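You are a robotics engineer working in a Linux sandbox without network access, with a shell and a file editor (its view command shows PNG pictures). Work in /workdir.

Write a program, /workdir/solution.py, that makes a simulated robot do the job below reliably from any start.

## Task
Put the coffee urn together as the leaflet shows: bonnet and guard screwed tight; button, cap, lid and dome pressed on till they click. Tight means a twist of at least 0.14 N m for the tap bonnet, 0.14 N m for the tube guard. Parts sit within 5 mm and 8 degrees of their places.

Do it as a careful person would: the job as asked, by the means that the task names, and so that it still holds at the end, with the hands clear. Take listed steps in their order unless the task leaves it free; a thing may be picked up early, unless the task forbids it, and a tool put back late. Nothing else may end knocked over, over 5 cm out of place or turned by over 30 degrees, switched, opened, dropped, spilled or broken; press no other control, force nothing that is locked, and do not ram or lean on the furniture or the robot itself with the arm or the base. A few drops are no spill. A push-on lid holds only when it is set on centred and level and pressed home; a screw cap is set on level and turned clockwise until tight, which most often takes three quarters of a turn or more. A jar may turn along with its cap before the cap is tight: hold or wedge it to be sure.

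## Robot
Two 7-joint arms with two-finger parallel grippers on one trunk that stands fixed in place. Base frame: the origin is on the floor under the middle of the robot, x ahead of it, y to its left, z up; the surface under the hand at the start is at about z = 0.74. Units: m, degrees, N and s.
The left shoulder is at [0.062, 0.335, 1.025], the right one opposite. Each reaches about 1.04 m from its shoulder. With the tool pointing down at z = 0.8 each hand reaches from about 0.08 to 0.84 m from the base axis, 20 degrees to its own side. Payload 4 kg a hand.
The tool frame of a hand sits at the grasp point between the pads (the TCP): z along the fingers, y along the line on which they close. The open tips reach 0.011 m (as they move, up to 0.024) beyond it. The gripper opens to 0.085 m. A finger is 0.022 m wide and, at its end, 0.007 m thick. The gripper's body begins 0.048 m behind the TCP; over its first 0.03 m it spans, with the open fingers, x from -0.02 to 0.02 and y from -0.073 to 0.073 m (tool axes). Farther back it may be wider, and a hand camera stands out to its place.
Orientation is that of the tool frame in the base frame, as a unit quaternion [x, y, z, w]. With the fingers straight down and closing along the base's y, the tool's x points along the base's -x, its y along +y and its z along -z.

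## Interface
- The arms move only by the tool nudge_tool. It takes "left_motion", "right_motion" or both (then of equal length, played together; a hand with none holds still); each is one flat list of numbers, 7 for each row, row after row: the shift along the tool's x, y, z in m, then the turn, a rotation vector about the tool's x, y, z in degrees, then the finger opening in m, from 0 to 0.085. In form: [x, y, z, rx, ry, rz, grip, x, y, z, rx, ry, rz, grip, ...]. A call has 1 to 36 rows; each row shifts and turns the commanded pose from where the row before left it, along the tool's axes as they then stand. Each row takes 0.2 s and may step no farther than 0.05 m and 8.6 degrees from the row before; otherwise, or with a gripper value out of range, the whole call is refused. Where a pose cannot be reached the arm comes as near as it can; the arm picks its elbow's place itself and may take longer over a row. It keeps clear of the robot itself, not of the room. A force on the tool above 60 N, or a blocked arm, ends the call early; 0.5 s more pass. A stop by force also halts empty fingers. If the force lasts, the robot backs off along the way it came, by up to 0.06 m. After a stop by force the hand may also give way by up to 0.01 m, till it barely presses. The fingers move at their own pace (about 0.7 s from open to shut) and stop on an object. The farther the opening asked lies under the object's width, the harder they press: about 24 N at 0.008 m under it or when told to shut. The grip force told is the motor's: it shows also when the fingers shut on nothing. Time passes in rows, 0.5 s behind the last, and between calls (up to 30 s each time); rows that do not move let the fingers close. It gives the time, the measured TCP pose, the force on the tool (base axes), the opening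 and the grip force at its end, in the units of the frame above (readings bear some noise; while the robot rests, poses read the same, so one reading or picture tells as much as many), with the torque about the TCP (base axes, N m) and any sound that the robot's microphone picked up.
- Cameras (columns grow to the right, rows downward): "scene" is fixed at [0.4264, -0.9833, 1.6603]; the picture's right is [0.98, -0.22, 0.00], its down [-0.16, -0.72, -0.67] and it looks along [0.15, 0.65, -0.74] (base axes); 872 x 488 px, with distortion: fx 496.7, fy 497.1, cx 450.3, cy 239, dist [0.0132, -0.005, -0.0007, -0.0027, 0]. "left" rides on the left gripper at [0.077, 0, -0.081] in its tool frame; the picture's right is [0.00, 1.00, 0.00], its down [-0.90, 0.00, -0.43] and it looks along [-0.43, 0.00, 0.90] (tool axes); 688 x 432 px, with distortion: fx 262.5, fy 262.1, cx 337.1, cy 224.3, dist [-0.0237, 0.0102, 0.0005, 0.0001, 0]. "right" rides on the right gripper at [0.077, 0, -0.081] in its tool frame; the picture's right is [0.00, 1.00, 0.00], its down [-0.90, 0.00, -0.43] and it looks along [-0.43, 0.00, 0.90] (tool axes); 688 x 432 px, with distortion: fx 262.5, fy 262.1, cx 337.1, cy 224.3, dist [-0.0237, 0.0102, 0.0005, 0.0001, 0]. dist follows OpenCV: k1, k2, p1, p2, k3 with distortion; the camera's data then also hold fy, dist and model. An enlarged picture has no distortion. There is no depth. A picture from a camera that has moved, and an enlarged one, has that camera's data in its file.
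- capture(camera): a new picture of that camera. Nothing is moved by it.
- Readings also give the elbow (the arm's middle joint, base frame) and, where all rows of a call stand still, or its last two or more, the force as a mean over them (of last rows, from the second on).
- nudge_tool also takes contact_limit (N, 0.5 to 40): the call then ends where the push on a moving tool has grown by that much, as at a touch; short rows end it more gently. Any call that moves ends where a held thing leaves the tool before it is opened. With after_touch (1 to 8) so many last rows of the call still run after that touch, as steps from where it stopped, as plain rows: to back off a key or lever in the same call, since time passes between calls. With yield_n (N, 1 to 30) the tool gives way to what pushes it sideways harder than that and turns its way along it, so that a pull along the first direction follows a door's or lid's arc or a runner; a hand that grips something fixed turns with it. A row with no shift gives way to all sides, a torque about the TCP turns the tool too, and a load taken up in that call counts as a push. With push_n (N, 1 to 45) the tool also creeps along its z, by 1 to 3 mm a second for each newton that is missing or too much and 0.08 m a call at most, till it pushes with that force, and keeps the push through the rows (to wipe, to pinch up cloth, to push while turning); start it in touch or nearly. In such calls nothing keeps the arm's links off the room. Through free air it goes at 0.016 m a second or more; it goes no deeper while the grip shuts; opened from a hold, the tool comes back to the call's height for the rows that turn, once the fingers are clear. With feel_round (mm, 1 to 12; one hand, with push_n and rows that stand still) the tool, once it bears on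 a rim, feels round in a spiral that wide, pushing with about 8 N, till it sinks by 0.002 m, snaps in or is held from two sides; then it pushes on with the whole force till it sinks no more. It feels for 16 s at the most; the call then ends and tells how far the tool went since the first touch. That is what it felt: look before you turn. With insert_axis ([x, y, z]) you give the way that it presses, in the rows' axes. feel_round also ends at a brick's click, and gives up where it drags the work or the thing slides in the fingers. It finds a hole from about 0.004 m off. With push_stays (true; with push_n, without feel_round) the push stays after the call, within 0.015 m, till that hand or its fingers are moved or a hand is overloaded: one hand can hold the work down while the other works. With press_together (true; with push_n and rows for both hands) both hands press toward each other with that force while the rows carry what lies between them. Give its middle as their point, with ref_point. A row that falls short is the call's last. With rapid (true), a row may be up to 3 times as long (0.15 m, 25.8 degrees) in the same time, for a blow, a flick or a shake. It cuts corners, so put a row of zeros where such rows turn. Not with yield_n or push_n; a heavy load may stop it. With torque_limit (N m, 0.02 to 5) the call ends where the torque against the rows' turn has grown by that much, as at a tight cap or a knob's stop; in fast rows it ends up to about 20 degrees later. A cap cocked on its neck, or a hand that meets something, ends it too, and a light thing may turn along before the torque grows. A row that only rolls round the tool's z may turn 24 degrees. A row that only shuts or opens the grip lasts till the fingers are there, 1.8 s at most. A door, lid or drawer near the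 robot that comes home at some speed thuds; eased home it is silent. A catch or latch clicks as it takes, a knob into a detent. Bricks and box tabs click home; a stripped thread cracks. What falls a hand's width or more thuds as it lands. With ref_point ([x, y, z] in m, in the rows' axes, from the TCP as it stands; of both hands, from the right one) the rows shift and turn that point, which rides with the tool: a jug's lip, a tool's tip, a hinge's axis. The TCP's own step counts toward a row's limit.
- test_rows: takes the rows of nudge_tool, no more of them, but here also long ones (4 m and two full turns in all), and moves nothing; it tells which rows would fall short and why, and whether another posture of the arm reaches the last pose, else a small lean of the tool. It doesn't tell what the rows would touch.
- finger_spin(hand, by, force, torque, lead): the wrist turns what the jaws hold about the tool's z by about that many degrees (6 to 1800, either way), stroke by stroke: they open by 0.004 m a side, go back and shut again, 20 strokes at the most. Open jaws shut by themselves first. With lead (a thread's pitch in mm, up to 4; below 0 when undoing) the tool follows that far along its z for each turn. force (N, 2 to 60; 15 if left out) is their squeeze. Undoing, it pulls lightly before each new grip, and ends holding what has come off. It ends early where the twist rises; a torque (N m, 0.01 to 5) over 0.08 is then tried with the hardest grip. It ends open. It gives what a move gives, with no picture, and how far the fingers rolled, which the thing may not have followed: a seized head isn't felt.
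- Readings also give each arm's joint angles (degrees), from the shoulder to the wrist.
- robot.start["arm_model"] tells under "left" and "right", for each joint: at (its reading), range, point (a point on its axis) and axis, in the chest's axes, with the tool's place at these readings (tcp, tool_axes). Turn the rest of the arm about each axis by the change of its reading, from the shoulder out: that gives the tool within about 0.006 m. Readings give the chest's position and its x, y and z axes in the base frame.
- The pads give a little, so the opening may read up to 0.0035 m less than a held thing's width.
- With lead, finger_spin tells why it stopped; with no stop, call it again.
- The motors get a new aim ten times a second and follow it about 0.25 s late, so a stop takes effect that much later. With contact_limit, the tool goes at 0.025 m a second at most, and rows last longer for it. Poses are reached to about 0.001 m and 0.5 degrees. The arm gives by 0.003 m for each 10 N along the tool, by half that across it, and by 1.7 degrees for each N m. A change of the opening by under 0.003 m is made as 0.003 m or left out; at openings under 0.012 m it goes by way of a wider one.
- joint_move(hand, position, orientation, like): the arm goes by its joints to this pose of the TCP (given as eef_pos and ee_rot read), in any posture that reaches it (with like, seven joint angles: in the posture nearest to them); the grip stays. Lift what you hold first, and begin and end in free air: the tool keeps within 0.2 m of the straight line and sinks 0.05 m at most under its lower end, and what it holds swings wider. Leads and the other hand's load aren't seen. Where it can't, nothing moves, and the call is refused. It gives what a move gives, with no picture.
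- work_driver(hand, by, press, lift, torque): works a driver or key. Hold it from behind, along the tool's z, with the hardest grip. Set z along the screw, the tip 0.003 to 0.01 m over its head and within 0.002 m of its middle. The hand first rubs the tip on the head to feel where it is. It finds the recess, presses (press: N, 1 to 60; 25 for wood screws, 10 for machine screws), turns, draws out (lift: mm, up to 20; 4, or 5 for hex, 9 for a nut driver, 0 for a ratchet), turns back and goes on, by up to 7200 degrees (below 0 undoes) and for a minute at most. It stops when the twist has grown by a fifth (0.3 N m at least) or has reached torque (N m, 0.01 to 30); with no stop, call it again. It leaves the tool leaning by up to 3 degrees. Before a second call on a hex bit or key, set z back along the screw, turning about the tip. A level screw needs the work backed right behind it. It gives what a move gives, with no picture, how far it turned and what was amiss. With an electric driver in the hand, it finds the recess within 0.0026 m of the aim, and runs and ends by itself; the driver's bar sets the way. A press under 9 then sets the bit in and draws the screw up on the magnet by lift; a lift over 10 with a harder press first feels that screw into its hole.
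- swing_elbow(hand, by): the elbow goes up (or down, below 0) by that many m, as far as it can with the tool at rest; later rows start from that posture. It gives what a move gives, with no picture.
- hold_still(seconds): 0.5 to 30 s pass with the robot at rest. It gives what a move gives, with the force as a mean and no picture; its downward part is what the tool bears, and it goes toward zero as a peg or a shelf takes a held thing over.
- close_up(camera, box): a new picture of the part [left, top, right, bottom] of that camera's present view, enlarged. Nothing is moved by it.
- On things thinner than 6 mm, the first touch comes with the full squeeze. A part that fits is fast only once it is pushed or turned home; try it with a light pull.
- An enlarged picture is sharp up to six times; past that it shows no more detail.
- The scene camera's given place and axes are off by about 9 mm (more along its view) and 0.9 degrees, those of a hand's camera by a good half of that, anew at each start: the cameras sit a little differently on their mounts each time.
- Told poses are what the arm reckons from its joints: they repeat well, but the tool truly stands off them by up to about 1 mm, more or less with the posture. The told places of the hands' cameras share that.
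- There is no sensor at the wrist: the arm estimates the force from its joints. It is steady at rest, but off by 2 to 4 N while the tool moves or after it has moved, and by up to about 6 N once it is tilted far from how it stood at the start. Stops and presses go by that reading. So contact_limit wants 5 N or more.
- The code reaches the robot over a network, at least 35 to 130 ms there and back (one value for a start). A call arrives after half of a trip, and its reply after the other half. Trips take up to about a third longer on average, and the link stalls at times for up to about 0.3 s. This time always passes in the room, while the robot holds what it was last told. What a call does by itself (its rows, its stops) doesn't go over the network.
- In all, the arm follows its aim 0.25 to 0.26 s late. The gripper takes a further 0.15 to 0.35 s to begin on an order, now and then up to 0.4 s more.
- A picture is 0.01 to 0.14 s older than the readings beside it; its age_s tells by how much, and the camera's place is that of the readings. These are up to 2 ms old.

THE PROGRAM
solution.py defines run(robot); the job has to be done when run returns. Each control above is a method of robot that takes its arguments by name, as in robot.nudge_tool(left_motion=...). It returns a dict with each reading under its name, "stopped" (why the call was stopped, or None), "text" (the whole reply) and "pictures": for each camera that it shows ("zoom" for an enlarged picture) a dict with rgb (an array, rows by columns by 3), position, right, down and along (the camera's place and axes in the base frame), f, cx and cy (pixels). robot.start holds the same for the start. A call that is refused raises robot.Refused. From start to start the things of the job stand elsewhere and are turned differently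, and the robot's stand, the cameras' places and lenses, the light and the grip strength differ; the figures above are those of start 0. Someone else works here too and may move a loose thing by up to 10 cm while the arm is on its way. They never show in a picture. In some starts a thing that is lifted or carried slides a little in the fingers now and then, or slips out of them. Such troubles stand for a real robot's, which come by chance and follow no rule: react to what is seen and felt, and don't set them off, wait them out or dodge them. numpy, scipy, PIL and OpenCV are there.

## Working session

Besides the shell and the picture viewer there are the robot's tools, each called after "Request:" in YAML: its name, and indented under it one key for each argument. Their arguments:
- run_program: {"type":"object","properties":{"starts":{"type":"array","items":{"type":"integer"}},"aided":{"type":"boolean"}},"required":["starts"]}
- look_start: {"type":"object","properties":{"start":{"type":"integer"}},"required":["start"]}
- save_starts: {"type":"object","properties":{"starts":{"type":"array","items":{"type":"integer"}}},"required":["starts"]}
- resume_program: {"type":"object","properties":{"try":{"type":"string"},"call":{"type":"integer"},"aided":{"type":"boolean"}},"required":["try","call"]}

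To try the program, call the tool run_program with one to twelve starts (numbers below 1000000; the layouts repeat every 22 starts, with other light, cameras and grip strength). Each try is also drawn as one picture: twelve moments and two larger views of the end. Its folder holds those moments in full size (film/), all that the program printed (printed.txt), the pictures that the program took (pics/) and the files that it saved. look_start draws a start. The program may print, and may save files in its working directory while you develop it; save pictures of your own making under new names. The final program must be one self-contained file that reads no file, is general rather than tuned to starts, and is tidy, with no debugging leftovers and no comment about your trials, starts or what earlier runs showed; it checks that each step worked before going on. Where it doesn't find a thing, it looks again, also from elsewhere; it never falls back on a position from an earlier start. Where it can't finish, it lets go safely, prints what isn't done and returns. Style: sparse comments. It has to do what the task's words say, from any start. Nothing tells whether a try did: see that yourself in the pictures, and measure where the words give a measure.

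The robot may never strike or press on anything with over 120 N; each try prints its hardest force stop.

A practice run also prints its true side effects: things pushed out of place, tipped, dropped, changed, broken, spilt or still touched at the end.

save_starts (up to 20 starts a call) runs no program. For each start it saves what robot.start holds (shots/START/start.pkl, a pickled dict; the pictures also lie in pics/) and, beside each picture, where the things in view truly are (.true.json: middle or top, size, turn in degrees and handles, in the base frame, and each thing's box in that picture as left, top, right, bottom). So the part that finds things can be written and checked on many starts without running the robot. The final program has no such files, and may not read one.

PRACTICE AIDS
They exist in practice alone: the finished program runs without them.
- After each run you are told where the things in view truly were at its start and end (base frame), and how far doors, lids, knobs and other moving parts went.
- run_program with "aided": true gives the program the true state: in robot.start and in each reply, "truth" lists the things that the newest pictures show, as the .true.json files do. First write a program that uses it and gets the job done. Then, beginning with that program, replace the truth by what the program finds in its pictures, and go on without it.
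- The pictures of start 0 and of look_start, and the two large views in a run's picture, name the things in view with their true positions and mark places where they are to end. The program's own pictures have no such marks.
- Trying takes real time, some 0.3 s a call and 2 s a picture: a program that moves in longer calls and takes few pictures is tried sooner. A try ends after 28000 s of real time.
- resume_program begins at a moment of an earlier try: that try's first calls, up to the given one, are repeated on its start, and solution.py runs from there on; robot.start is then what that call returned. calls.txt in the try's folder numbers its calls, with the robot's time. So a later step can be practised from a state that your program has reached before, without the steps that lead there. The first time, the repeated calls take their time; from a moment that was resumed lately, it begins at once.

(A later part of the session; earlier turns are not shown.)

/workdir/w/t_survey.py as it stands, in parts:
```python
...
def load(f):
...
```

```bash
cd /workdir; cat solution.py; cat w/t_survey.py; cat w/lay.py; cat w/base.py
```

```text
import time, pickle
import numpy as np, cv2
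from scipy.spatial.transform import Rotation as Rot
np.set_printoptions(precision=4, suppress=True, linewidth=160)
def frame(yaw,tilt=0):
    """yaw: azimuth of the camera side; tilt>0: fingers lean toward the camera side (camera on top)"""
    return Rot.from_euler('ZY',[yaw,-tilt],degrees=True).as_matrix()@np.diag([1.,-1,-1])
CAM=np.array([0.077,0,-0.081])
class Arm:
    def __init__(s,robot,side):
        s.r=robot; s.side=side; s.read(robot.start); s.g=0.085
        s.S=np.array([0.062,0.335 if side=='left' else -0.335,1.025])
        yaw=np.degrees(np.arctan2(-s.R[0,1]*-1,s.R[1,1]*-1))
        tilt=np.degrees(np.arcsin(s.R[2,0]))
        az=s.az(s.p); q7=s.q[6]
        rel=az+(q7 if side=="right" else -q7); s.yaw=rel+(yaw-rel+180)%360-180; s.tilt=tilt
    def az(s,p): return np.degrees(np.arctan2(p[1]-s.S[1],p[0]-s.S[0]))
    def read(s,r):
        s.last=r
        s.p=np.array(r[s.side+'_eef_pos']); s.R=Rot.from_quat(r[s.side+'_ee_rot']).as_matrix()
        s.q=np.array(r[s.side+'_joint angles']); s.F=np.array(r[s.side+'_wrist_force']); s.w=r[s.side+'_gripper_width']; s.T=np.array(r[s.side+'_torque'])
    def go(s,p=None,yaw=None,tilt=None,step=0.045,ang=8,**kw):
        p=s.p if p is None else np.array(p,float); yaw=s.yaw if yaw is None else yaw; tilt=s.tilt if tilt is None else tilt
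        n=int(max(1,np.ceil(np.linalg.norm(p-s.p)/step),np.ceil(np.hypot(yaw-s.yaw,tilt-s.tilt)/(ang-0.5))))
        rows=[];pc,Rc=s.p,s.R
        for i in range(1,n+1):
            pn=s.p+(p-s.p)*i/n; Rn=frame(s.yaw+(yaw-s.yaw)*i/n,s.tilt+(tilt-s.tilt)*i/n)
            rows+=list(Rc.T@(pn-pc))+list(Rot.from_matrix(Rc.T@Rn).as_rotvec(degrees=True))+[s.g]; pc,Rc=pn,Rn
        rows=[float(x) for x in rows]
        for i in range(0,len(rows),252):
            r=s.r.nudge_tool(**{s.side+'_motion':rows[i:i+252]},**kw); s.read(r)
            if r['stopped']: break
        y=np.degrees(np.arctan2(s.R[0,1],-s.R[1,1])); s.yaw=yaw+(y-yaw+180)%360-180; s.tilt=np.degrees(np.arctan2(s.R[2,0],-s.R[2,2]))
        s.notes(r)
        return r
    def notes(s,r):
        for l in r['text'].split('\n'):
            if not l.startswith(('left_','right_','chest','clock')) and 'joints allow' not in l: print('   NOTE',l.replace('; the commanded pose now lies on the row\'s line, as far along as the tool got',''))
    def grip(s,g):
        s.g=g
        r=s.r.nudge_tool(**{s.side+'_motion':[0,0,0,0,0,0,g]}); s.read(r); s.notes(r); return r
    def snap(s,name,target=None,half=0.03):
        if target is None: r=s.r.capture(camera=s.side); pic=r['pictures'][s.side]
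        else:
            R=s.R; c=s.p+R@CAM; d=R.T@(np.array(target)-c)
            x,y,z=d[1],-0.9026*d[0]-0.4305*d[2],-0.4305*d[0]+0.9026*d[2]
            k=s.r.start['pictures'][s.side]
            u,v=k['cx']+k['f']*x/z,k['cy']+k['f']*y/z; h=min(216,max(36,k['f']*half/z)); u=np.clip(u,h*688/432,688-h*688/432); v=np.clip(v,h,432-h)
            r=s.r.close_up(camera=s.side,box=[max(0,u-h*688/432),max(0,v-h),min(688,u+h*688/432),min(432,v+h)]); pic=r['pictures']['zoom']
        pickle.dump(dict(pic=pic,p=s.p,R=s.R,w=s.w,truth=r.get('truth')),open(name+'.pkl','wb'))
        return r
    def look(s,target,dist,yaw,tilt=0,off=0):
        R=frame(yaw,tilt)
        a=np.radians(25.5+off)
        c=np.array(target)-R@np.array([-np.sin(a),0,np.cos(a)])*dist
        return s.go(c-R@CAM,yaw,tilt)
def run(robot):
    out=[]
    L,R=Arm(robot,'left'),Arm(robot,'right')
    def rec(A,r): out.append(dict(side=A.side,pic=r['pictures'][A.side],p=A.p,R=A.R,w=A.w,truth=r.get('truth')))
    rec(L,robot.start); rec(R,robot.start)
    def at(A,q,pic=True):
        A.go(q[:3],q[3],q[4]); print(A.side,q,'err',(A.p-q[:3])*1000,np.round([A.yaw-q[3],A.tilt-q[4]],2),A.q,A.last[A.side+'_elbow'])
        if pic: rec(A,robot.capture(camera=A.side))
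    at(R,(0.34,-0.36,1.12,0,15))
    for q in [(0.50,0.08,1.06,-90,0),(0.62,0.02,1.08,-30,28),(0.66,0.25,1.08,-10,28),(0.50,0.25,1.06,90,0),(0.34,0.36,1.12,0,15)]: at(L,q)
    for q in [(0.50,-0.55,1.06,-90,0),(0.66,-0.50,1.08,0,28),(0.66,-0.20,1.08,15,28),(0.50,-0.28,1.06,90,0)]: at(R,q)
    pickle.dump(out,open('survey.pkl','wb'))
import sys,glob,pickle,time; sys.path.insert(0,'/workdir/w')
exec(''.join(open(f).read() for f in sorted(glob.glob('/workdir/src/[a-c]_*.py'))))
from dev import sheet
np.set_printoptions(precision=3,suppress=True,linewidth=170)
NAMES={'plunger':'tap plunger','bonnet':'tap bonnet','button':'tap button','sight tube':'sight tube','guard':'tube guard','cap':'guard cap','stem':'pump stem','sleeve':'spacer sleeve','basket':'coffee basket','spreader':'spreader plate','lid':'urn lid','dome':'lid dome'}
class A:
    def __init__(s): s.mount=np.zeros(6); s.calibrated=False
def load(f):
    D=pickle.load(open(f,'rb')); T={}; arms={'left':A(),'right':A()}; V=[]
    for d in D:
        T.update({t['name']:t for t in d['truth']}); p=d['pic']
        K=np.array([[p['f'],0,p['cx']],[0,p['fy'],p['cy']],[0,0,1]]); K2=K.copy();K2[1,1]=p['f']
        rgb=cv2.undistort(p['rgb'],K,np.array(p['dist'],float),None,K2)
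        lens=dict(position=np.array(p['position']),axes=Rotation.from_matrix(np.array([p['right'],p['down'],p['along']]).T).as_matrix(),f=p['f'],cx=p['cx'],cy=p['cy'],size=(688,432))
        V.append(View(arms[d['side']],lens,d['p'],d['R'],d['w'],rgb))
    return list(arms.values()),V,T
def paint(v,things,extra=(),s=1):
    im=cv2.resize(cv2.cvtColor(v.rgb,4),None,fx=s,fy=s); im[cv2.resize(v.open,None,fx=s,fy=s,interpolation=0)==0]//=2
    for t in things:
        for q in v.project(t.outline(v.eye,4*v.scale(t.centre))[0]): cv2.circle(im,tuple(np.int32(np.clip(((q+.5)*s-.5),-999,9999)*16)),10,(255,0,255),-1,16,4)
    for P in extra:
        for q in v.project(P): cv2.circle(im,tuple(np.int32(np.clip(q*s,-999,9999))),3,(0,0,255),-1)
    return im
if __name__=='__main__':
  for f in sys.argv[1:]:
    arms,V,T=load(f); t0=time.time(); area=find_table(V); t1=time.time(); foot,sc=find_urn(V,area); yaw=tap_bearing(V,foot); t2=time.time(); ls,leaf=find_leaflet(V,area); t3=time.time()
    u=T['urn body']; e=heading(u['yaw']-90.); c=np.array(u['centre'])-0.053*e
    print(f,area,'urn err',(foot-c)[:2]*1000,wrap(yaw-u['yaw']+90),'%.3f leaf %.2f'%(sc,ls),leaf.foot,round(bearing(leaf.axes[:,0])),'t %.1f %.1f %.1f'%(t1-t0,t2-t1,t3-t2))
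    body=Thing(BODY,foot)
    for v in V: v.cover(body.hull()); v.cover(leaf.hull())
    P=parts_list(); s=''; N={p.name:p for p in P}; known=[body,leaf]; U=[]; area=area+[.006,-.006,.006,-.006]
    for group,slack in((('spreader','lid','basket','button','dome','cap'),0.007),(('sleeve','bonnet','sight tube','stem','guard','plunger'),0.0015)):
      for n in group:
        p=N[n]; t0=time.time(); g=scan(V,p.shape,[91.6] if p.name=='guard' else [0],area,slack,known,0.005*(p.name=='sight tube')); tc=np.array(T[NAMES[p.name]]['centre'])
        good=[x for x in g if norm(x[1].centre-tc)<0.02]; bad=[x for x in g if norm(x[1].centre-tc)>=0.02]
        s+=' %s %.0f/%.0f e%.0f%s|'%(p.name[:5],100*good[0][0] if good else 0,100*bad[0][0] if bad else 0,norm(good[0][1].centre-tc)*1000 if good else -1,' t%.0f'%(time.time()-t0) if time.time()-t0>1 else '')
        p.base,p.axis=g[0][1].base,g[0][1].axis; known.append(p); U+=[p]*(n!='guard')
      calibrate(arms,V,U)
      for v in V:
        for p in U: v.cover(p.hull()) if p.shape.radius>0.03 and slack>0.005 else 0
    print(s)
    print('   cal',[np.r_[a.mount[:3]*1000,np.degrees(a.mount[3:])].round(1) for a in arms],np.array([norm(p.centre-T[NAMES[p.name]]['centre'])*1000 for p in U]).round(1))
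  sheet([paint(v,P+[body,Thing(TAP,foot+heading(yaw)*.172)]+[Thing(HANDLE,foot+heading(yaw+s)*.08) for s in(-90,90)],[leaf.hull()])[:340] for v in V],'/workdir/w/m1.png',2100)
import json,glob,numpy as np
def layout(k):
    T={}
    for c in('scene','left','right'):
        for t in json.load(open(f'/workdir/shots/{k}/pics/000_{c}.true.json'))['things']: T[t['name']]=t
    return T
if __name__=='__main__':
  S={'L':np.array([.062,.335]),'R':np.array([.062,-.335])}
  for k in range(20):
    T=layout(k); u=T['urn body']; a=np.radians(u['yaw']-90); e=np.array([np.cos(a),np.sin(a)]); c=np.array(u['centre'][:2])-0.053*e
    f=lambda p:'%.2f/%.2f'%tuple(np.linalg.norm(p-s) for s in S.values())
    far=[(n.split()[-1],round(min(np.linalg.norm(np.array(t['centre'][:2])-s) for s in S.values()),2)) for n,t in T.items()]
    g=T.get('tube guard')
    print(k,len(T),'urn',c.round(2),'az %4.0f'%((u['yaw']-90+180)%360-180),'axis',f(c),'sock',f(c+.112*e),'tap',f(c+.172*e),[x for x in far if x[1]>0.7],'guard',g and (g['centre'][:2],g['yaw']))
import time, pickle
import numpy as np, cv2
from scipy.spatial.transform import Rotation as Rot
np.set_printoptions(precision=4, suppress=True, linewidth=160)
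def frame(yaw,tilt=0):
    """yaw: azimuth of the camera side; tilt>0: fingers lean toward the camera side (camera on top)"""
    return Rot.from_euler('ZY',[yaw,-tilt],degrees=True).as_matrix()@np.diag([1.,-1,-1])
CAM=np.array([0.077,0,-0.081])
class Arm:
    def __init__(s,robot,side):
        s.r=robot; s.side=side; s.read(robot.start); s.g=0.085
        s.S=np.array([0.062,0.335 if side=='left' else -0.335,1.025])
        yaw=np.degrees(np.arctan2(-s.R[0,1]*-1,s.R[1,1]*-1))
        tilt=np.degrees(np.arcsin(s.R[2,0]))
        az=s.az(s.p); q7=s.q[6]
        rel=az+(q7 if side=="right" else -q7); s.yaw=rel+(yaw-rel+180)%360-180; s.tilt=tilt
    def az(s,p): return np.degrees(np.arctan2(p[1]-s.S[1],p[0]-s.S[0]))
    def read(s,r):
        s.last=r
        s.p=np.array(r[s.side+'_eef_pos']); s.R=Rot.from_quat(r[s.side+'_ee_rot']).as_matrix()
        s.q=np.array(r[s.side+'_joint angles']); s.F=np.array(r[s.side+'_wrist_force']); s.w=r[s.side+'_gripper_width']; s.T=np.array(r[s.side+'_torque'])
    def go(s,p=None,yaw=None,tilt=None,step=0.045,ang=8,**kw):
        p=s.p if p is None else np.array(p,float); yaw=s.yaw if yaw is None else yaw; tilt=s.tilt if tilt is None else tilt
        n=int(max(1,np.ceil(np.linalg.norm(p-s.p)/step),np.ceil(np.hypot(yaw-s.yaw,tilt-s.tilt)/(ang-0.5))))
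        rows=[];pc,Rc=s.p,s.R
        for i in range(1,n+1):
            pn=s.p+(p-s.p)*i/n; Rn=frame(s.yaw+(yaw-s.yaw)*i/n,s.tilt+(tilt-s.tilt)*i/n)
            rows+=list(Rc.T@(pn-pc))+list(Rot.from_matrix(Rc.T@Rn).as_rotvec(degrees=True))+[s.g]; pc,Rc=pn,Rn
        rows=[float(x) for x in rows]
        for i in range(0,len(rows),252):
            r=s.r.nudge_tool(**{s.side+'_motion':rows[i:i+252]},**kw); s.read(r)
            if r['stopped']: break
        y=np.degrees(np.arctan2(s.R[0,1],-s.R[1,1])); s.yaw=yaw+(y-yaw+180)%360-180; s.tilt=np.degrees(np.arctan2(s.R[2,0],-s.R[2,2]))
        s.notes(r)
        return r
    def notes(s,r):
        for l in r['text'].split('\n'):
            if not l.startswith(('left_','right_','chest','clock')) and 'joints allow' not in l: print('   NOTE',l.replace('; the commanded pose now lies on the row\'s line, as far along as the tool got',''))
    def grip(s,g):
        s.g=g
        r=s.r.nudge_tool(**{s.side+'_motion':[0,0,0,0,0,0,g]}); s.read(r); s.notes(r); return r
    def snap(s,name,target=None,half=0.03):
        if target is None: r=s.r.capture(camera=s.side); pic=r['pictures'][s.side]
        else:
            R=s.R; c=s.p+R@CAM; d=R.T@(np.array(target)-c)
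            x,y,z=d[1],-0.9026*d[0]-0.4305*d[2],-0.4305*d[0]+0.9026*d[2]
            k=s.r.start['pictures'][s.side]
            u,v=k['cx']+k['f']*x/z,k['cy']+k['f']*y/z; h=min(216,max(36,k['f']*half/z)); u=np.clip(u,h*688/432,688-h*688/432); v=np.clip(v,h,432-h)
            r=s.r.close_up(camera=s.side,box=[max(0,u-h*688/432),max(0,v-h),min(688,u+h*688/432),min(432,v+h)]); pic=r['pictures']['zoom']
        pickle.dump(dict(pic=pic,p=s.p,R=s.R,w=s.w,truth=r.get('truth')),open(name+'.pkl','wb'))
        return r
    def look(s,target,dist,yaw,tilt=0,off=0):
        R=frame(yaw,tilt)
        a=np.radians(25.5+off)
        c=np.array(target)-R@np.array([-np.sin(a),0,np.cos(a)])*dist
        return s.go(c-R@CAM,yaw,tilt)
```

View /workdir/start0/pics/000_scene.png

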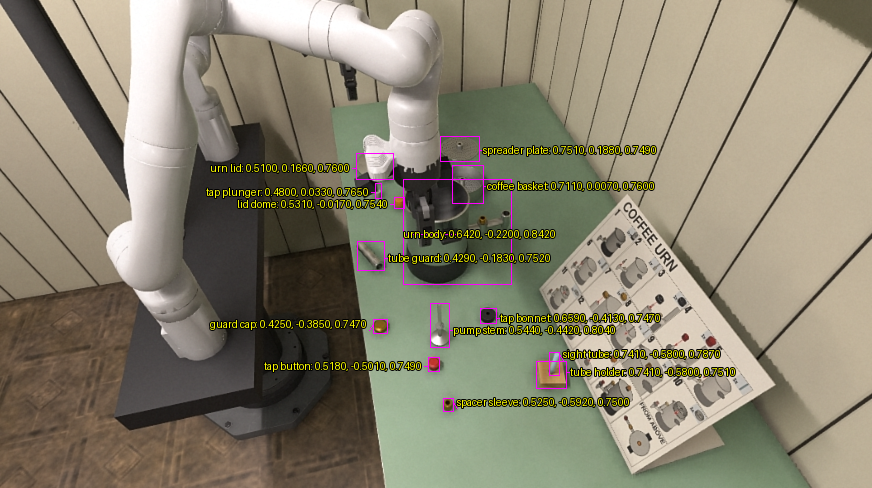

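View /workdir/w/leaf.png

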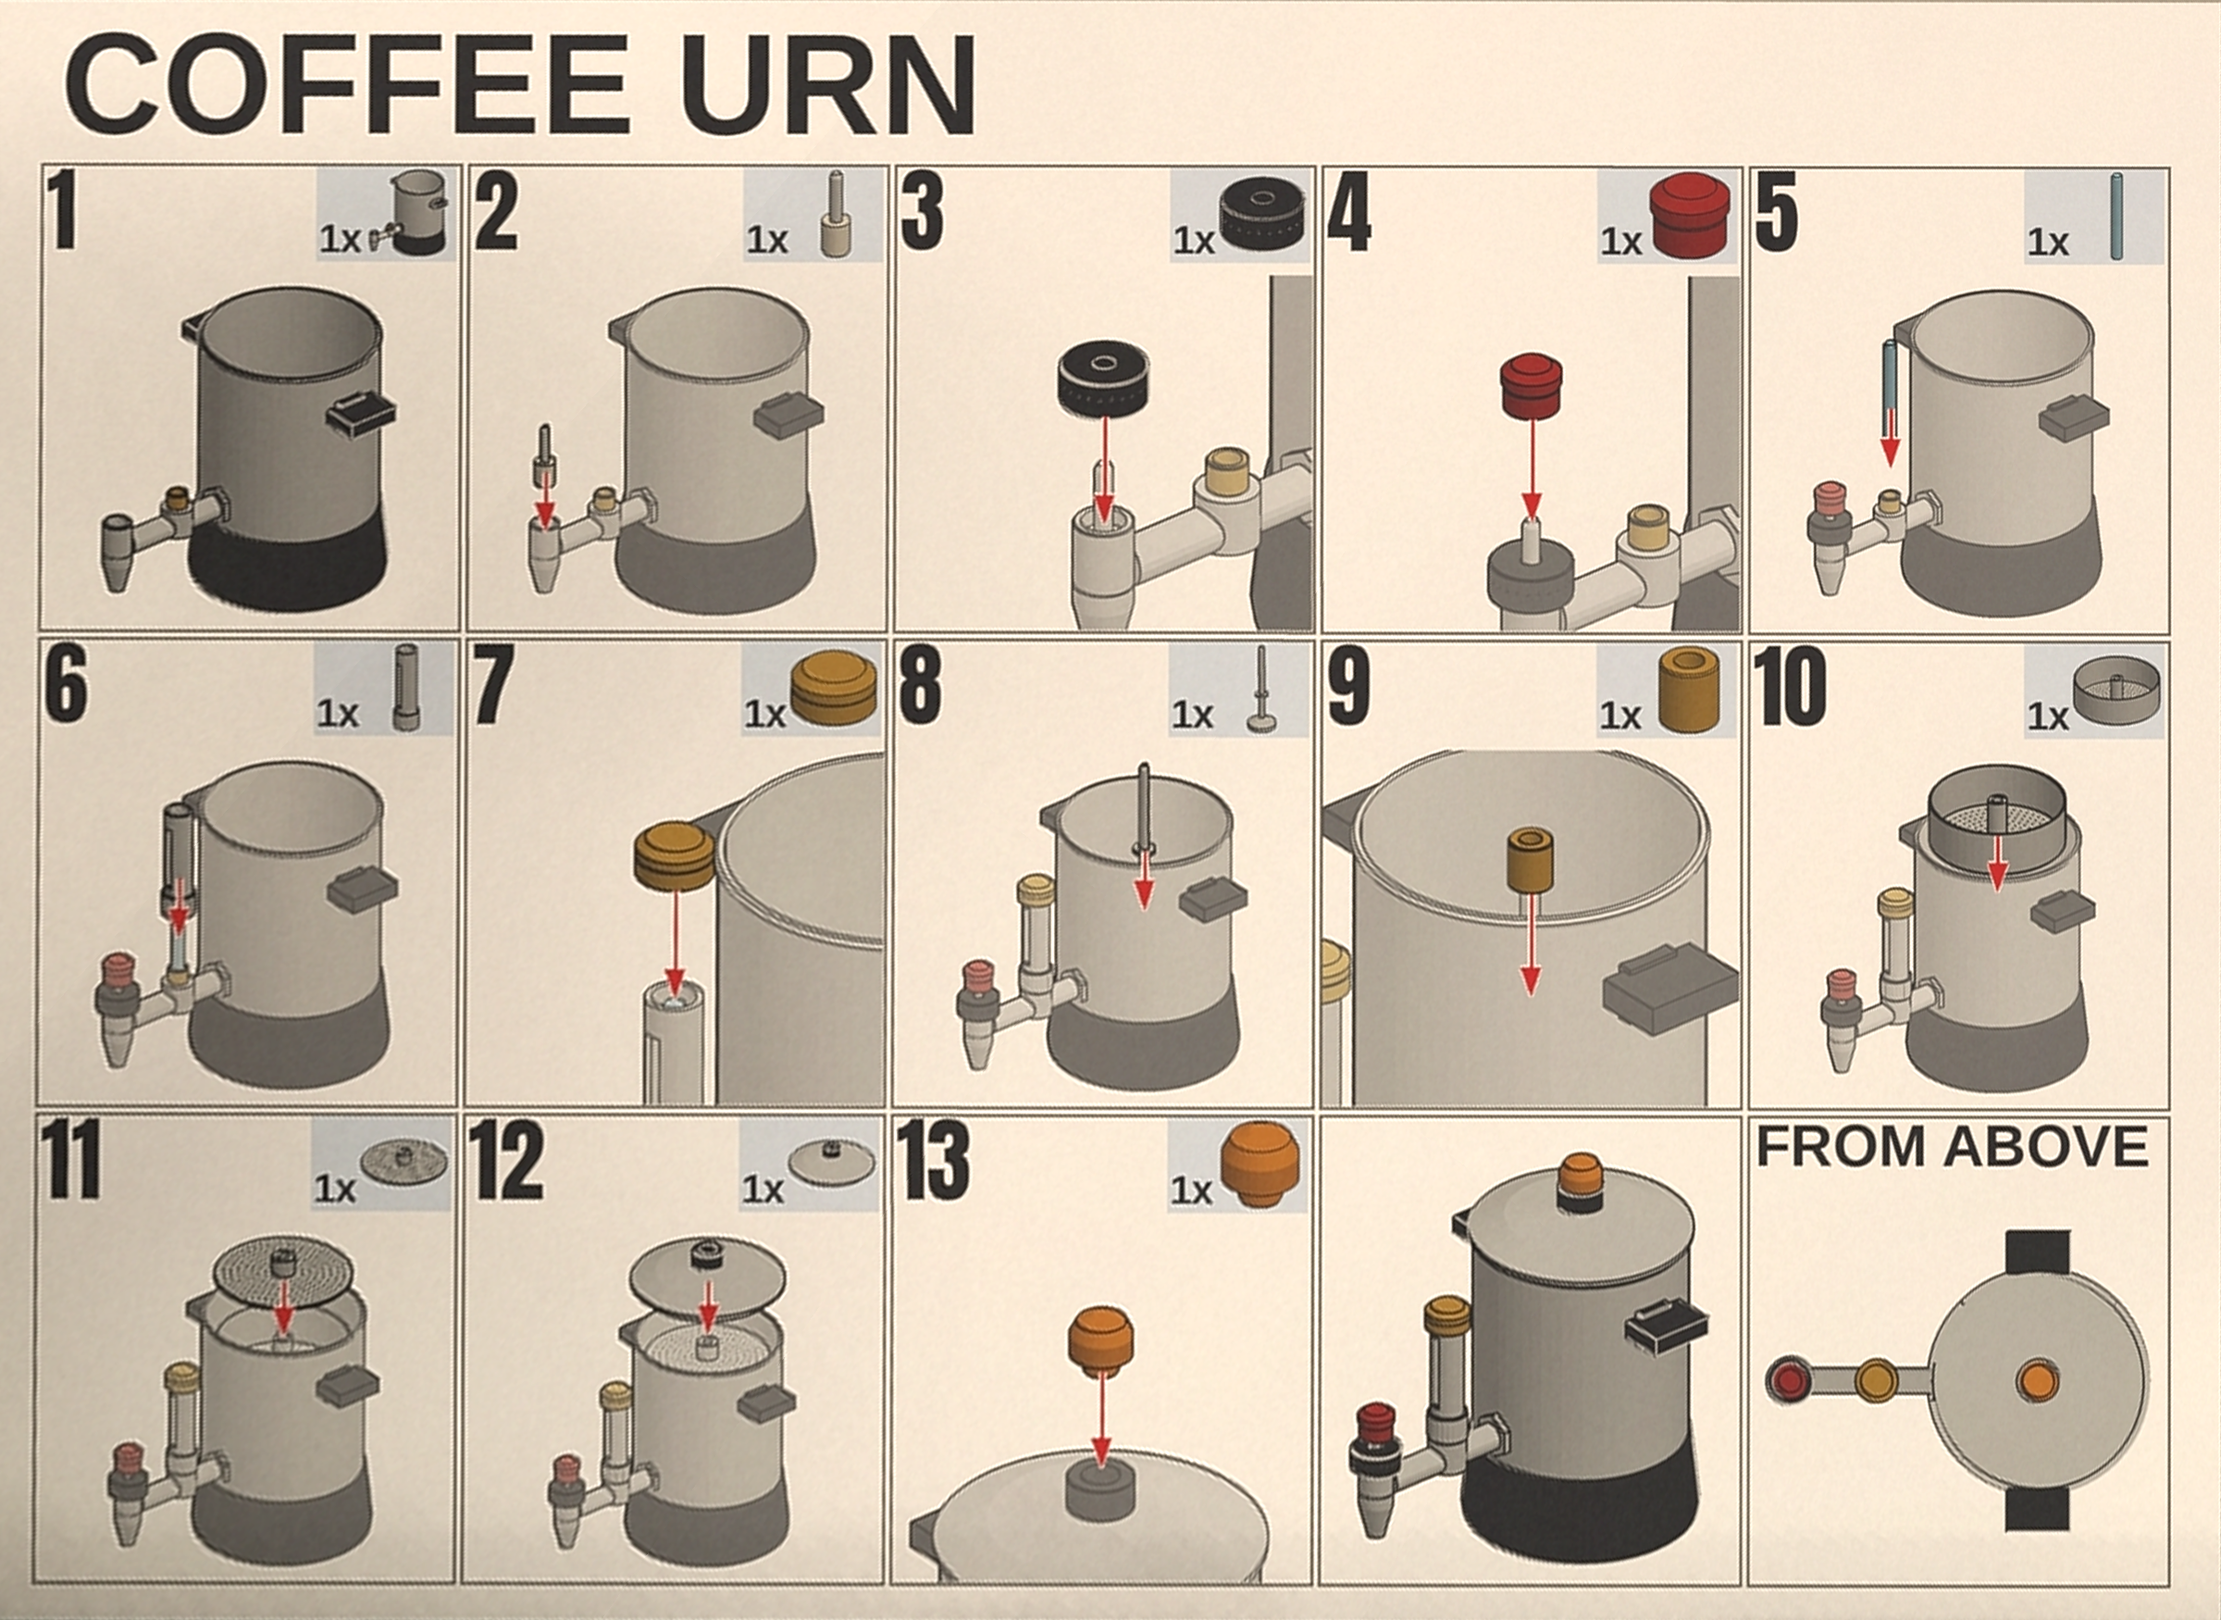

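```bash
cd /workdir; python3 w/lay.py; cat shots/0/pics/000_scene.true.json | head -c 2500; ls runs; cat w/dev.py | head -40
```

```text
0 14 urn [ 0.59 -0.23] az    6 axis 0.77/0.54 sock 0.84/0.65 tap 0.88/0.71 [('tube', np.float64(0.72)), ('basket', np.float64(0.73)), ('holder', np.float64(0.72))] guard ([0.429, -0.183], 114.0)
1 14 urn [ 0.74 -0.17] az -173 axis 0.84/0.70 sock 0.77/0.59 tap 0.73/0.53 [('plate', np.float64(0.87))] guard ([0.522, 0.04], 176.0)
2 14 urn [ 0.65 -0.08] az -171 axis 0.72/0.64 sock 0.64/0.53 tap 0.61/0.47 [] guard ([0.541, 0.111], 88.0)
3 14 urn [ 0.58 -0.23] az -175 axis 0.77/0.53 sock 0.71/0.42 tap 0.68/0.36 [('plate', np.float64(0.72))] guard ([0.402, -0.441], -111.0)
4 14 urn [ 0.63 -0.05] az -180 axis 0.69/0.64 sock 0.60/0.54 tap 0.55/0.49 [] guard ([0.54, -0.488], -64.0)
5 14 urn [ 0.57 -0.09] az    4 axis 0.66/0.56 sock 0.75/0.67 tap 0.79/0.72 [] guard ([0.646, -0.344], -95.0)
6 13 urn [ 0.67 -0.27] az  174 axis 0.86/0.61 sock 0.77/0.51 tap 0.73/0.45 [] guard ([0.49, -0.677], 124.0)
7 14 urn [ 0.74 -0.15] az  177 axis 0.84/0.71 sock 0.75/0.60 tap 0.70/0.55 [('basket', np.float64(0.73))] guard ([0.451, -0.503], 20.0)
8 14 urn [ 0.68 -0.09] az  172 axis 0.75/0.66 sock 0.65/0.57 tap 0.60/0.52 [('stem', np.float64(0.72)), ('plate', np.float64(0.74))] guard ([0.712, -0.313], 27.0)
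9 14 urn [ 0.63 -0.07] az  179 axis 0.70/0.63 sock 0.61/0.53 tap 0.56/0.48 [] guard ([0.492, -0.477], -56.0)
10 14 urn [ 0.59 -0.06] az    2 axis 0.65/0.59 sock 0.74/0.69 tap 0.79/0.75 [('basket', np.float64(0.81)), ('plate', np.float64(0.72)), ('button', np.float64(0.74))] guard ([0.656, -0.417], 86.0)
11 14 urn [ 0.68 -0.2 ] az -180 axis 0.82/0.64 sock 0.74/0.53 tap 0.70/0.47 [('basket', np.float64(0.79)), ('plate', np.float64(0.71))] guard ([0.597, -0.368], 112.0)
12 14 urn [ 0.71 -0.13] az -176 axis 0.80/0.68 sock 0.71/0.57 tap 0.67/0.52 [('plate', np.float64(0.76))] guard ([0.536, -0.34], 134.0)
13 14 urn [ 0.68 -0.23] az  100 axis 0.83/0.62 sock 0.75/0.63 tap 0.70/0.65 [('basket', np.float64(0.73))] guard ([0.486, -0.4], 18.0)
14 14 urn [ 0.59 -0.29] az   88 axis 0.81/0.53 sock 0.73/0.55 tap 0.70/0.58 [('basket', np.float64(0.79)), ('plate', np.float64(0.78))] guard ([0.596, -0.604], 91.0)
15 14 urn [ 0.7  -0.15] az  179 axis 0.80/0.66 sock 0.71/0.56 tap 0.67/0.50 [] guard ([0.437, -0.282], 115.0)
16 14 urn [ 0.66 -0.  ] az -179 axis 0.69/0.69 sock 0.60/0.59 tap 0.55/0.54 [('stem', np.float64(0.73)), ('plate', np.float64(0.71))] guard ([0.414, -0.181], 39.0)
17 14 urn [ 0.68 -0.17] az   -6 axis 0.80/0.64 sock 0.90/0.75 tap 0.95/0.81 [('plate', np.float64(0.71))] guard ([0.56, -0.54], -122.0)
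18 13 urn [ 0.68 -0.15] az -180 axis 0.79/0.65 sock 0.70/0.54 tap 0.66/0.49 [('basket', np.float64(0.72))] guard ([0.45, -0.514], 153.0)
19 14 urn [ 0.56 -0.15] az   -6 axis 0.69/0.53 sock 0.78/0.64 tap 0.83/0.69 [('plunger', np.float64(0.78)), ('basket', np.float64(0.75)), ('guard', np.float64(0.73))] guard ([0.78, -0.436], 128.0)
{"time_s": 0.0, "things": [{"name": "urn body", "centre": [0.642, -0.22, 0.842], "size": [0.204, 0.26, 0.205], "yaw": 96.0, "tilt": 0, "foot_top_z": [0.74, 0.945], "box": [403, 179, 511, 284]}, {"name": "tap plunger", "centre": [0.48, 0.033, 0.765], "size": [0.016, 0.016, 0.05], "yaw": -32.0, "tilt": 0, "foot_top_z": [0.74, 0.79], "box": [375, 183, 381, 198]}, {"name": "sight tube", "centre": [0.741, -0.58, 0.787], "size": [0.01, 0.01, 0.085], "yaw": -103.0, "tilt": 0, "foot_top_z": [0.745, 0.83], "box": [549, 352, 559, 375]}, {"name": "pump stem", "centre": [0.544, -0.442, 0.804], "size": [0.04, 0.04, 0.128], "yaw": 113.0, "tilt": 0, "foot_top_z": [0.74, 0.868], "box": [430, 303, 449, 347]}, {"name": "spacer sleeve", "centre": [0.525, -0.592, 0.75], "size": [0.018, 0.017, 0.02], "yaw": 69.0, "tilt": 0, "foot_top_z": [0.74, 0.76], "box": [443, 398, 453, 411]}, {"name": "coffee basket", "centre": [0.711, 0.007, 0.76], "size": [0.117, 0.116, 0.04], "yaw": -75.0, "tilt": 0, "foot_top_z": [0.74, 0.78], "box": [452, 165, 483, 203]}, {"name": "spreader plate", "centre": [0.751, 0.188, 0.749], "size": [0.119, 0.116, 0.019], "yaw": 33.0, "tilt": 0, "foot_top_z": [0.74, 0.759], "box": [440, 136, 479, 161]}, {"name": "tap bonnet", "centre": [0.659, -0.413, 0.747], "size": [0.033, 0.033, 0.015], "yaw": -20.0, "tilt": 0, "foot_top_z": [0.74, 0.755], "box": [480, 308, 496, 323]}, {"name": "tap button", "centre": [0.518, -0.501, 0.749], "size": [0.024, 0.024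, 0.019], "yaw": 1.0, "tilt": 0, "foot_top_z": [0.74, 0.759], "box": [428, 357, 439, 371]}, {"name": "tube guard", "centre": [0.429, -0.183, 0.752], "size": [0.026, 0.026, 0.088], "yaw": 114.0, "tilt": 92, "foot_top_z": [0.738, 0.767], "box": [357, 241, 384, 270]}, {"name": "guard cap", "centre": [0.425, -0.385, 0.747], "size": [0.03, 0.03, 0.015], "yaw": 116.0, "tilt": 0, "foot_top_z": [0.74, 0.755], "box": [373, 319, 387, 333]}, {"name": "urn lid", "centre": [0.51, 0.166, 0.76], "size": [0.146, 0.146, 0.04], "yaw": 10.0, "tilt": 0, "foot_top_z": [0.74, 0.78], "box": [356, 153, 393, 179]}, {"name": "lid dome", "centre": [0.531, -0.017, 0.754], "size": [0.028, 0.028, 0.028], "yaw": 85.0, "tilt": 0, "foot_top_z": [0.74, 0.768], "box": [394, 197, 404, 208]}, {"name": "tube holder", "centre": [0.741, -0.58, 0.751], "size": [0.05, 0.05, 0.022], "yaw": -103.0, "tilt": 0, "foot_top_z": [0.74, 0.762], "box": [536, 361, 566, 388]}]}002_start0
003_start0
004_start4
005_start4
006_start4
007_start4
008_start4
009_start4
010_start4
011_start0
011_start1
011_start13
011_start14
011_start17
011_start19
011_start5
011_start9
import sys; sys.path.insert(0,'/workdir/w')
from vis import *
import pickle
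def load(f):
    d=pickle.load(open(f,'rb')); v=View(d['pic']); v.p,v.Rt,v.w,v.truth,v.name=d['p'],d['R'],d['w'],{t['name']:t for t in d['truth'] or []},f.split('/')[-1][:-4]; return v
def samples(v,shape,base,R,px=5,ids=False):
    eye=R.T@(v.eye-base); o=shape.outline(eye,px*np.linalg.norm(eye-UP*shape.height/2)/v.f,ids)
    P,T=o[:2]
    uv=v.project(base+P@R.T); t=unit(v.project(base+(P+T*1e-4)@R.T)-uv); n=t[:,::-1]*[1,-1]; k=v.inside(uv)
    return (P[k],uv[k],n[k])+((o[2][k],) if ids else ())
def draw(v,items,scale=2,crop=True,win=2):
    im=cv2.resize(cv2.cvtColor(v.rgb,cv2.COLOR_RGB2BGR),None,fx=scale,fy=scale,interpolation=cv2.INTER_CUBIC); al=[]
    for shape,base,R in items:
        P,uv,n=samples(v,shape,base,R)
        if not len(P): continue
        d,w=v.match(uv,n,win); al.append(uv)
        for q,ww in zip(uv,w): cv2.circle(im,tuple(np.round(((q+0.5)*scale-0.5)*16).astype(int)),14,(255,0,255) if ww>0 else (255,255,0),-1,cv2.LINE_AA,4)
    if crop and al:
        al=np.vstack(al)*scale; a=np.maximum(al.min(0)-20,0).astype(int); b=(al.max(0)+20).astype(int); im=im[a[1]:b[1],a[0]:b[0]]
    return im
def sheet(ims,out,W=1800):
    rows=[];cur=[];w=0
    for i in ims:
        if w+i.shape[1]>W and cur: rows.append(cur);cur=[];w=0
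        cur.append(i);w+=i.shape[1]+2
    rows.append(cur)
    o=np.zeros((sum(max(i.shape[0] for i in r)+2 for r in rows),max(sum(i.shape[1]+2 for i in r) for r in rows),3),np.uint8);y=0
    for r in rows:
        x=0
        for i in r: o[y:y+i.shape[0],x:x+i.shape[1]]=i;x+=i.shape[1]+2
        y+=max(i.shape[0] for i in r)+2
    cv2.imwrite(out,o)
def coarse(v,shape,base,R,rad=0.012):
    P,uv,n=samples(v,shape,base,R); dist=np.linalg.norm(base-v.eye); r=int(rad*v.f/dist)
    xx,xy,yy=(v.gx**2).sum(2),(v.gx*v.gy).sum(2),(v.gy**2).sum(2); tr=xx+yy+2
    A=cv2.GaussianBlur((xx-yy)/tr,(0,0),1.5);B=cv2.GaussianBlur(2*xy/tr,(0,0),1.5)
    g=np.stack(np.meshgrid(np.arange(-r,r+1,max(1,r//40)),np.arange(-r,r+1,max(1,r//40))),-1).reshape(-1,2)
    q=(uv[None]+g[:,None]).astype(np.float32)
    sc=(cv2.remap(A,q,None,1)*(n[:,0]**2-n[:,1]**2)+cv2.remap(B,q,None,1)*2*n[:,0]*n[:,1]).mean(1)
    c=base+R@UP*shape.height/2; z=((c-v.eye)@v.R)[2]
```

```bash
cd /workdir; python3 - <<'E'
import pickle,numpy as np
s=pickle.load(open('shots/0/start.pkl','rb'))
for side in('left','right'):
    m=s['arm_model'][side]
    print(side, m.keys() if isinstance(m,dict) else type(m))
    for j in m['joints']: print('  ',j)
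print({k:v for k,v in s['pictures']['left'].items() if k!='rgb'})
for k in (0,3,7,12,17):
    s=pickle.load(open(f'shots/{k}/start.pkl','rb')); print(k,s['left_eef_pos'],s['right_eef_pos'],s['left_joint angles'],s['right_joint angles'],s['chest position'])
E
cat runs/011_start17/printed.txt | cut -c1-200; free -m
```

```text
left dict_keys(['at', 'range', 'point', 'axis', 'slides', 'tcp', 'tool_axes'])
right (0.34, -0.36, 1.12, 0, 15) err [-0.5 -0.9  0.4] [-0.1  -0.18] [ 35.8 -19.7  28.4 108.1  11.5  74.7  -9.3] [-0.049, -0.4162, 1.4222]
left (0.5, 0.08, 1.06, -90, 0) err [-0.2  0.1 -0.5] [ 0.16 -0.  ] [29.  27.4 -0.7 67.9  0.3 84.8 60.1] [0.232, 0.2411, 1.398]
left (0.62, 0.02, 1.08, -30, 28) err [ 0.1 -0.5  1.3] [-0.19  0.01] [36.5 26.1 13.2 73.1 -9.5 53.7  7.9] [0.213, 0.2241, 1.4021]
left (0.66, 0.25, 1.08, -10, 28) err [-0.1  0.7 -1.2] [-0.24 -0.1 ] [ 18.4  21.5  18.   81.  -12.9  51.2  12.7] [0.2101, 0.286, 1.4161]
left (0.5, 0.25, 1.06, 90, 0) err [-0.1 -1.6 -0.5] [ 0.49 -0.08] [ 41.4  22.2  46.6  82.4 -16.2  81.9 -85.3] [0.1869, 0.2278, 1.413]
left (0.34, 0.36, 1.12, 0, 15) err [1.1 1.1 0.9] [-0.18  0.17] [ 51.9 -23.5  35.8 108.3  18.6  76.9 -18.4] [-0.0359, 0.4629, 1.412]
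right (0.5, -0.55, 1.06, -90, 0) err [ 1.2  0.3 -0.4] [0.16 0.  ] [  2.4  30.4  51.3  72.5 -23.3  87.4 -44.1] [0.2771, -0.329, 1.3851]
right (0.66, -0.5, 1.08, 0, 28) err [0.6 0.5 0.7] [-0.06 -0.12] [ -4.7  25.5  25.5  75.6 -26.6  57.5  35.4] [0.243, -0.351, 1.403]
right (0.66, -0.2, 1.08, 15, 28) err [ 0.  -0.4  1. ] [-0.2   0.01] [ 25.7  22.8  22.1  79.3 -15.1  52.2  13.9] [0.2108, -0.2639, 1.412]
right (0.5, -0.28, 1.06, 90, 0) err [-0.5  0.  -1.1] [0.32 0.16] [10.2 18.2  5.6 82.1 -2.  79.6 85.9] [0.1912, -0.312, 1.424]
               total        used        free      shared  buff/cache   available
Mem:            3984         249        3810          13          97        3734
Swap:              0           0           0Traceback (most recent call last):
  File "<stdin>", line 6, in <module>
KeyError: 'joints'
```

```bash
cd /workdir; python3 - <<'E'
import pickle,numpy as np
s=pickle.load(open('shots/0/start.pkl','rb'))
for side in('left','right'):
    m=s['arm_model'][side]
    print(side, m['range'], np.round(m['axis'],2).tolist())
print({k:v for k,v in s['pictures']['left'].items() if k!='rgb'})
for k in (0,3,7,12,17):
    s=pickle.load(open(f'shots/{k}/start.pkl','rb')); print(k,s['left_eef_pos'],s['right_eef_pos'],s['left_joint angles'],s['right_joint angles'],s['chest position'])
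E
```

```text
left [[-175.0, 175.0], [-126.0, 126.0], [-175.0, 175.0], [2.0, 145.0], [-175.0, 175.0], [-117.0, 117.0], [-175.0, 175.0]] [[0.0, 0.0, -1.0], [0.38, 0.93, 0.0], [0.36, -0.15, 0.92], [0.6, 0.79, -0.11], [0.78, -0.61, -0.15], [0.62, 0.78, 0.0], [0.0, 0.0, -1.0]]
right [[-175.0, 175.0], [-126.0, 126.0], [-175.0, 175.0], [2.0, 145.0], [-175.0, 175.0], [-117.0, 117.0], [-175.0, 175.0]] [[0.0, 0.0, 1.0], [-0.46, 0.89, 0.0], [-0.43, -0.22, -0.88], [0.44, 0.8, -0.42], [-0.86, 0.51, 0.07], [0.51, 0.86, -0.0], [-0.0, 0.0, 1.0]]
{'position': array([0.3765, 0.0757, 1.138 ]), 'right': array([-1.3e-03,  1.0e+00,  7.0e-04]), 'down': array([9.026e-01, 9.000e-04, 4.303e-01]), 'along': array([ 0.4303,  0.0012, -0.9026]), 'f': 262.5, 'cx': 337.1, 'cy': 224.3, 'fy': 262.1, 'dist': array([-0.0237,  0.0102,  0.0005,  0.0001,  0.    ]), 'model': 'radial', 'age_s': 0.034}
0 [0.454, 0.0759, 1.0572] [0.5217, -0.3959, 1.0576] [22.0, 23.2, -16.6, 76.2, 6.6, 81.5, 141.7] [27.5, 28.8, 59.7, 78.6, -24.7, 86.1, -149.5] [0.0002, 0.0002, 1.0248]
3 [0.5396, 0.0627, 1.0835] [0.456, -0.4324, 1.0926] [19.4, 35.7, -21.9, 51.8, 12.6, 94.4, 143.5] [35.2, 23.8, 75.8, 84.3, -23.1, 89.4, -140.4] [-0.0001, 0.0002, 1.0249]
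7 [0.444, 0.1213, 1.1201] [0.4686, -0.2749, 1.049] [9.2, 19.3, -28.8, 72.0, 9.1, 90.9, 143.3] [-34.2, 26.3, -63.7, 87.4, 23.7, 81.1, 149.1] [0.0, -0.0, 1.025]
12 [0.4448, 0.1132, 1.1126] [0.4574, -0.2937, 1.06] [13.7, 19.4, -23.3, 72.3, 7.4, 89.8, 144.0] [-43.6, 32.2, -80.6, 88.0, 31.8, 86.7, 142.7] [0.0001, 0.0, 1.0248]
17 [0.5399, 0.0592, 1.108] [0.4152, -0.3509, 1.0931] [22.3, 36.0, -17.4, 46.1, 10.2, 99.1, 145.2] [114.8, -36.3, 76.1, 93.0, 35.3, 95.7, 142.0] [0.0001, 0.0, 1.025]
```

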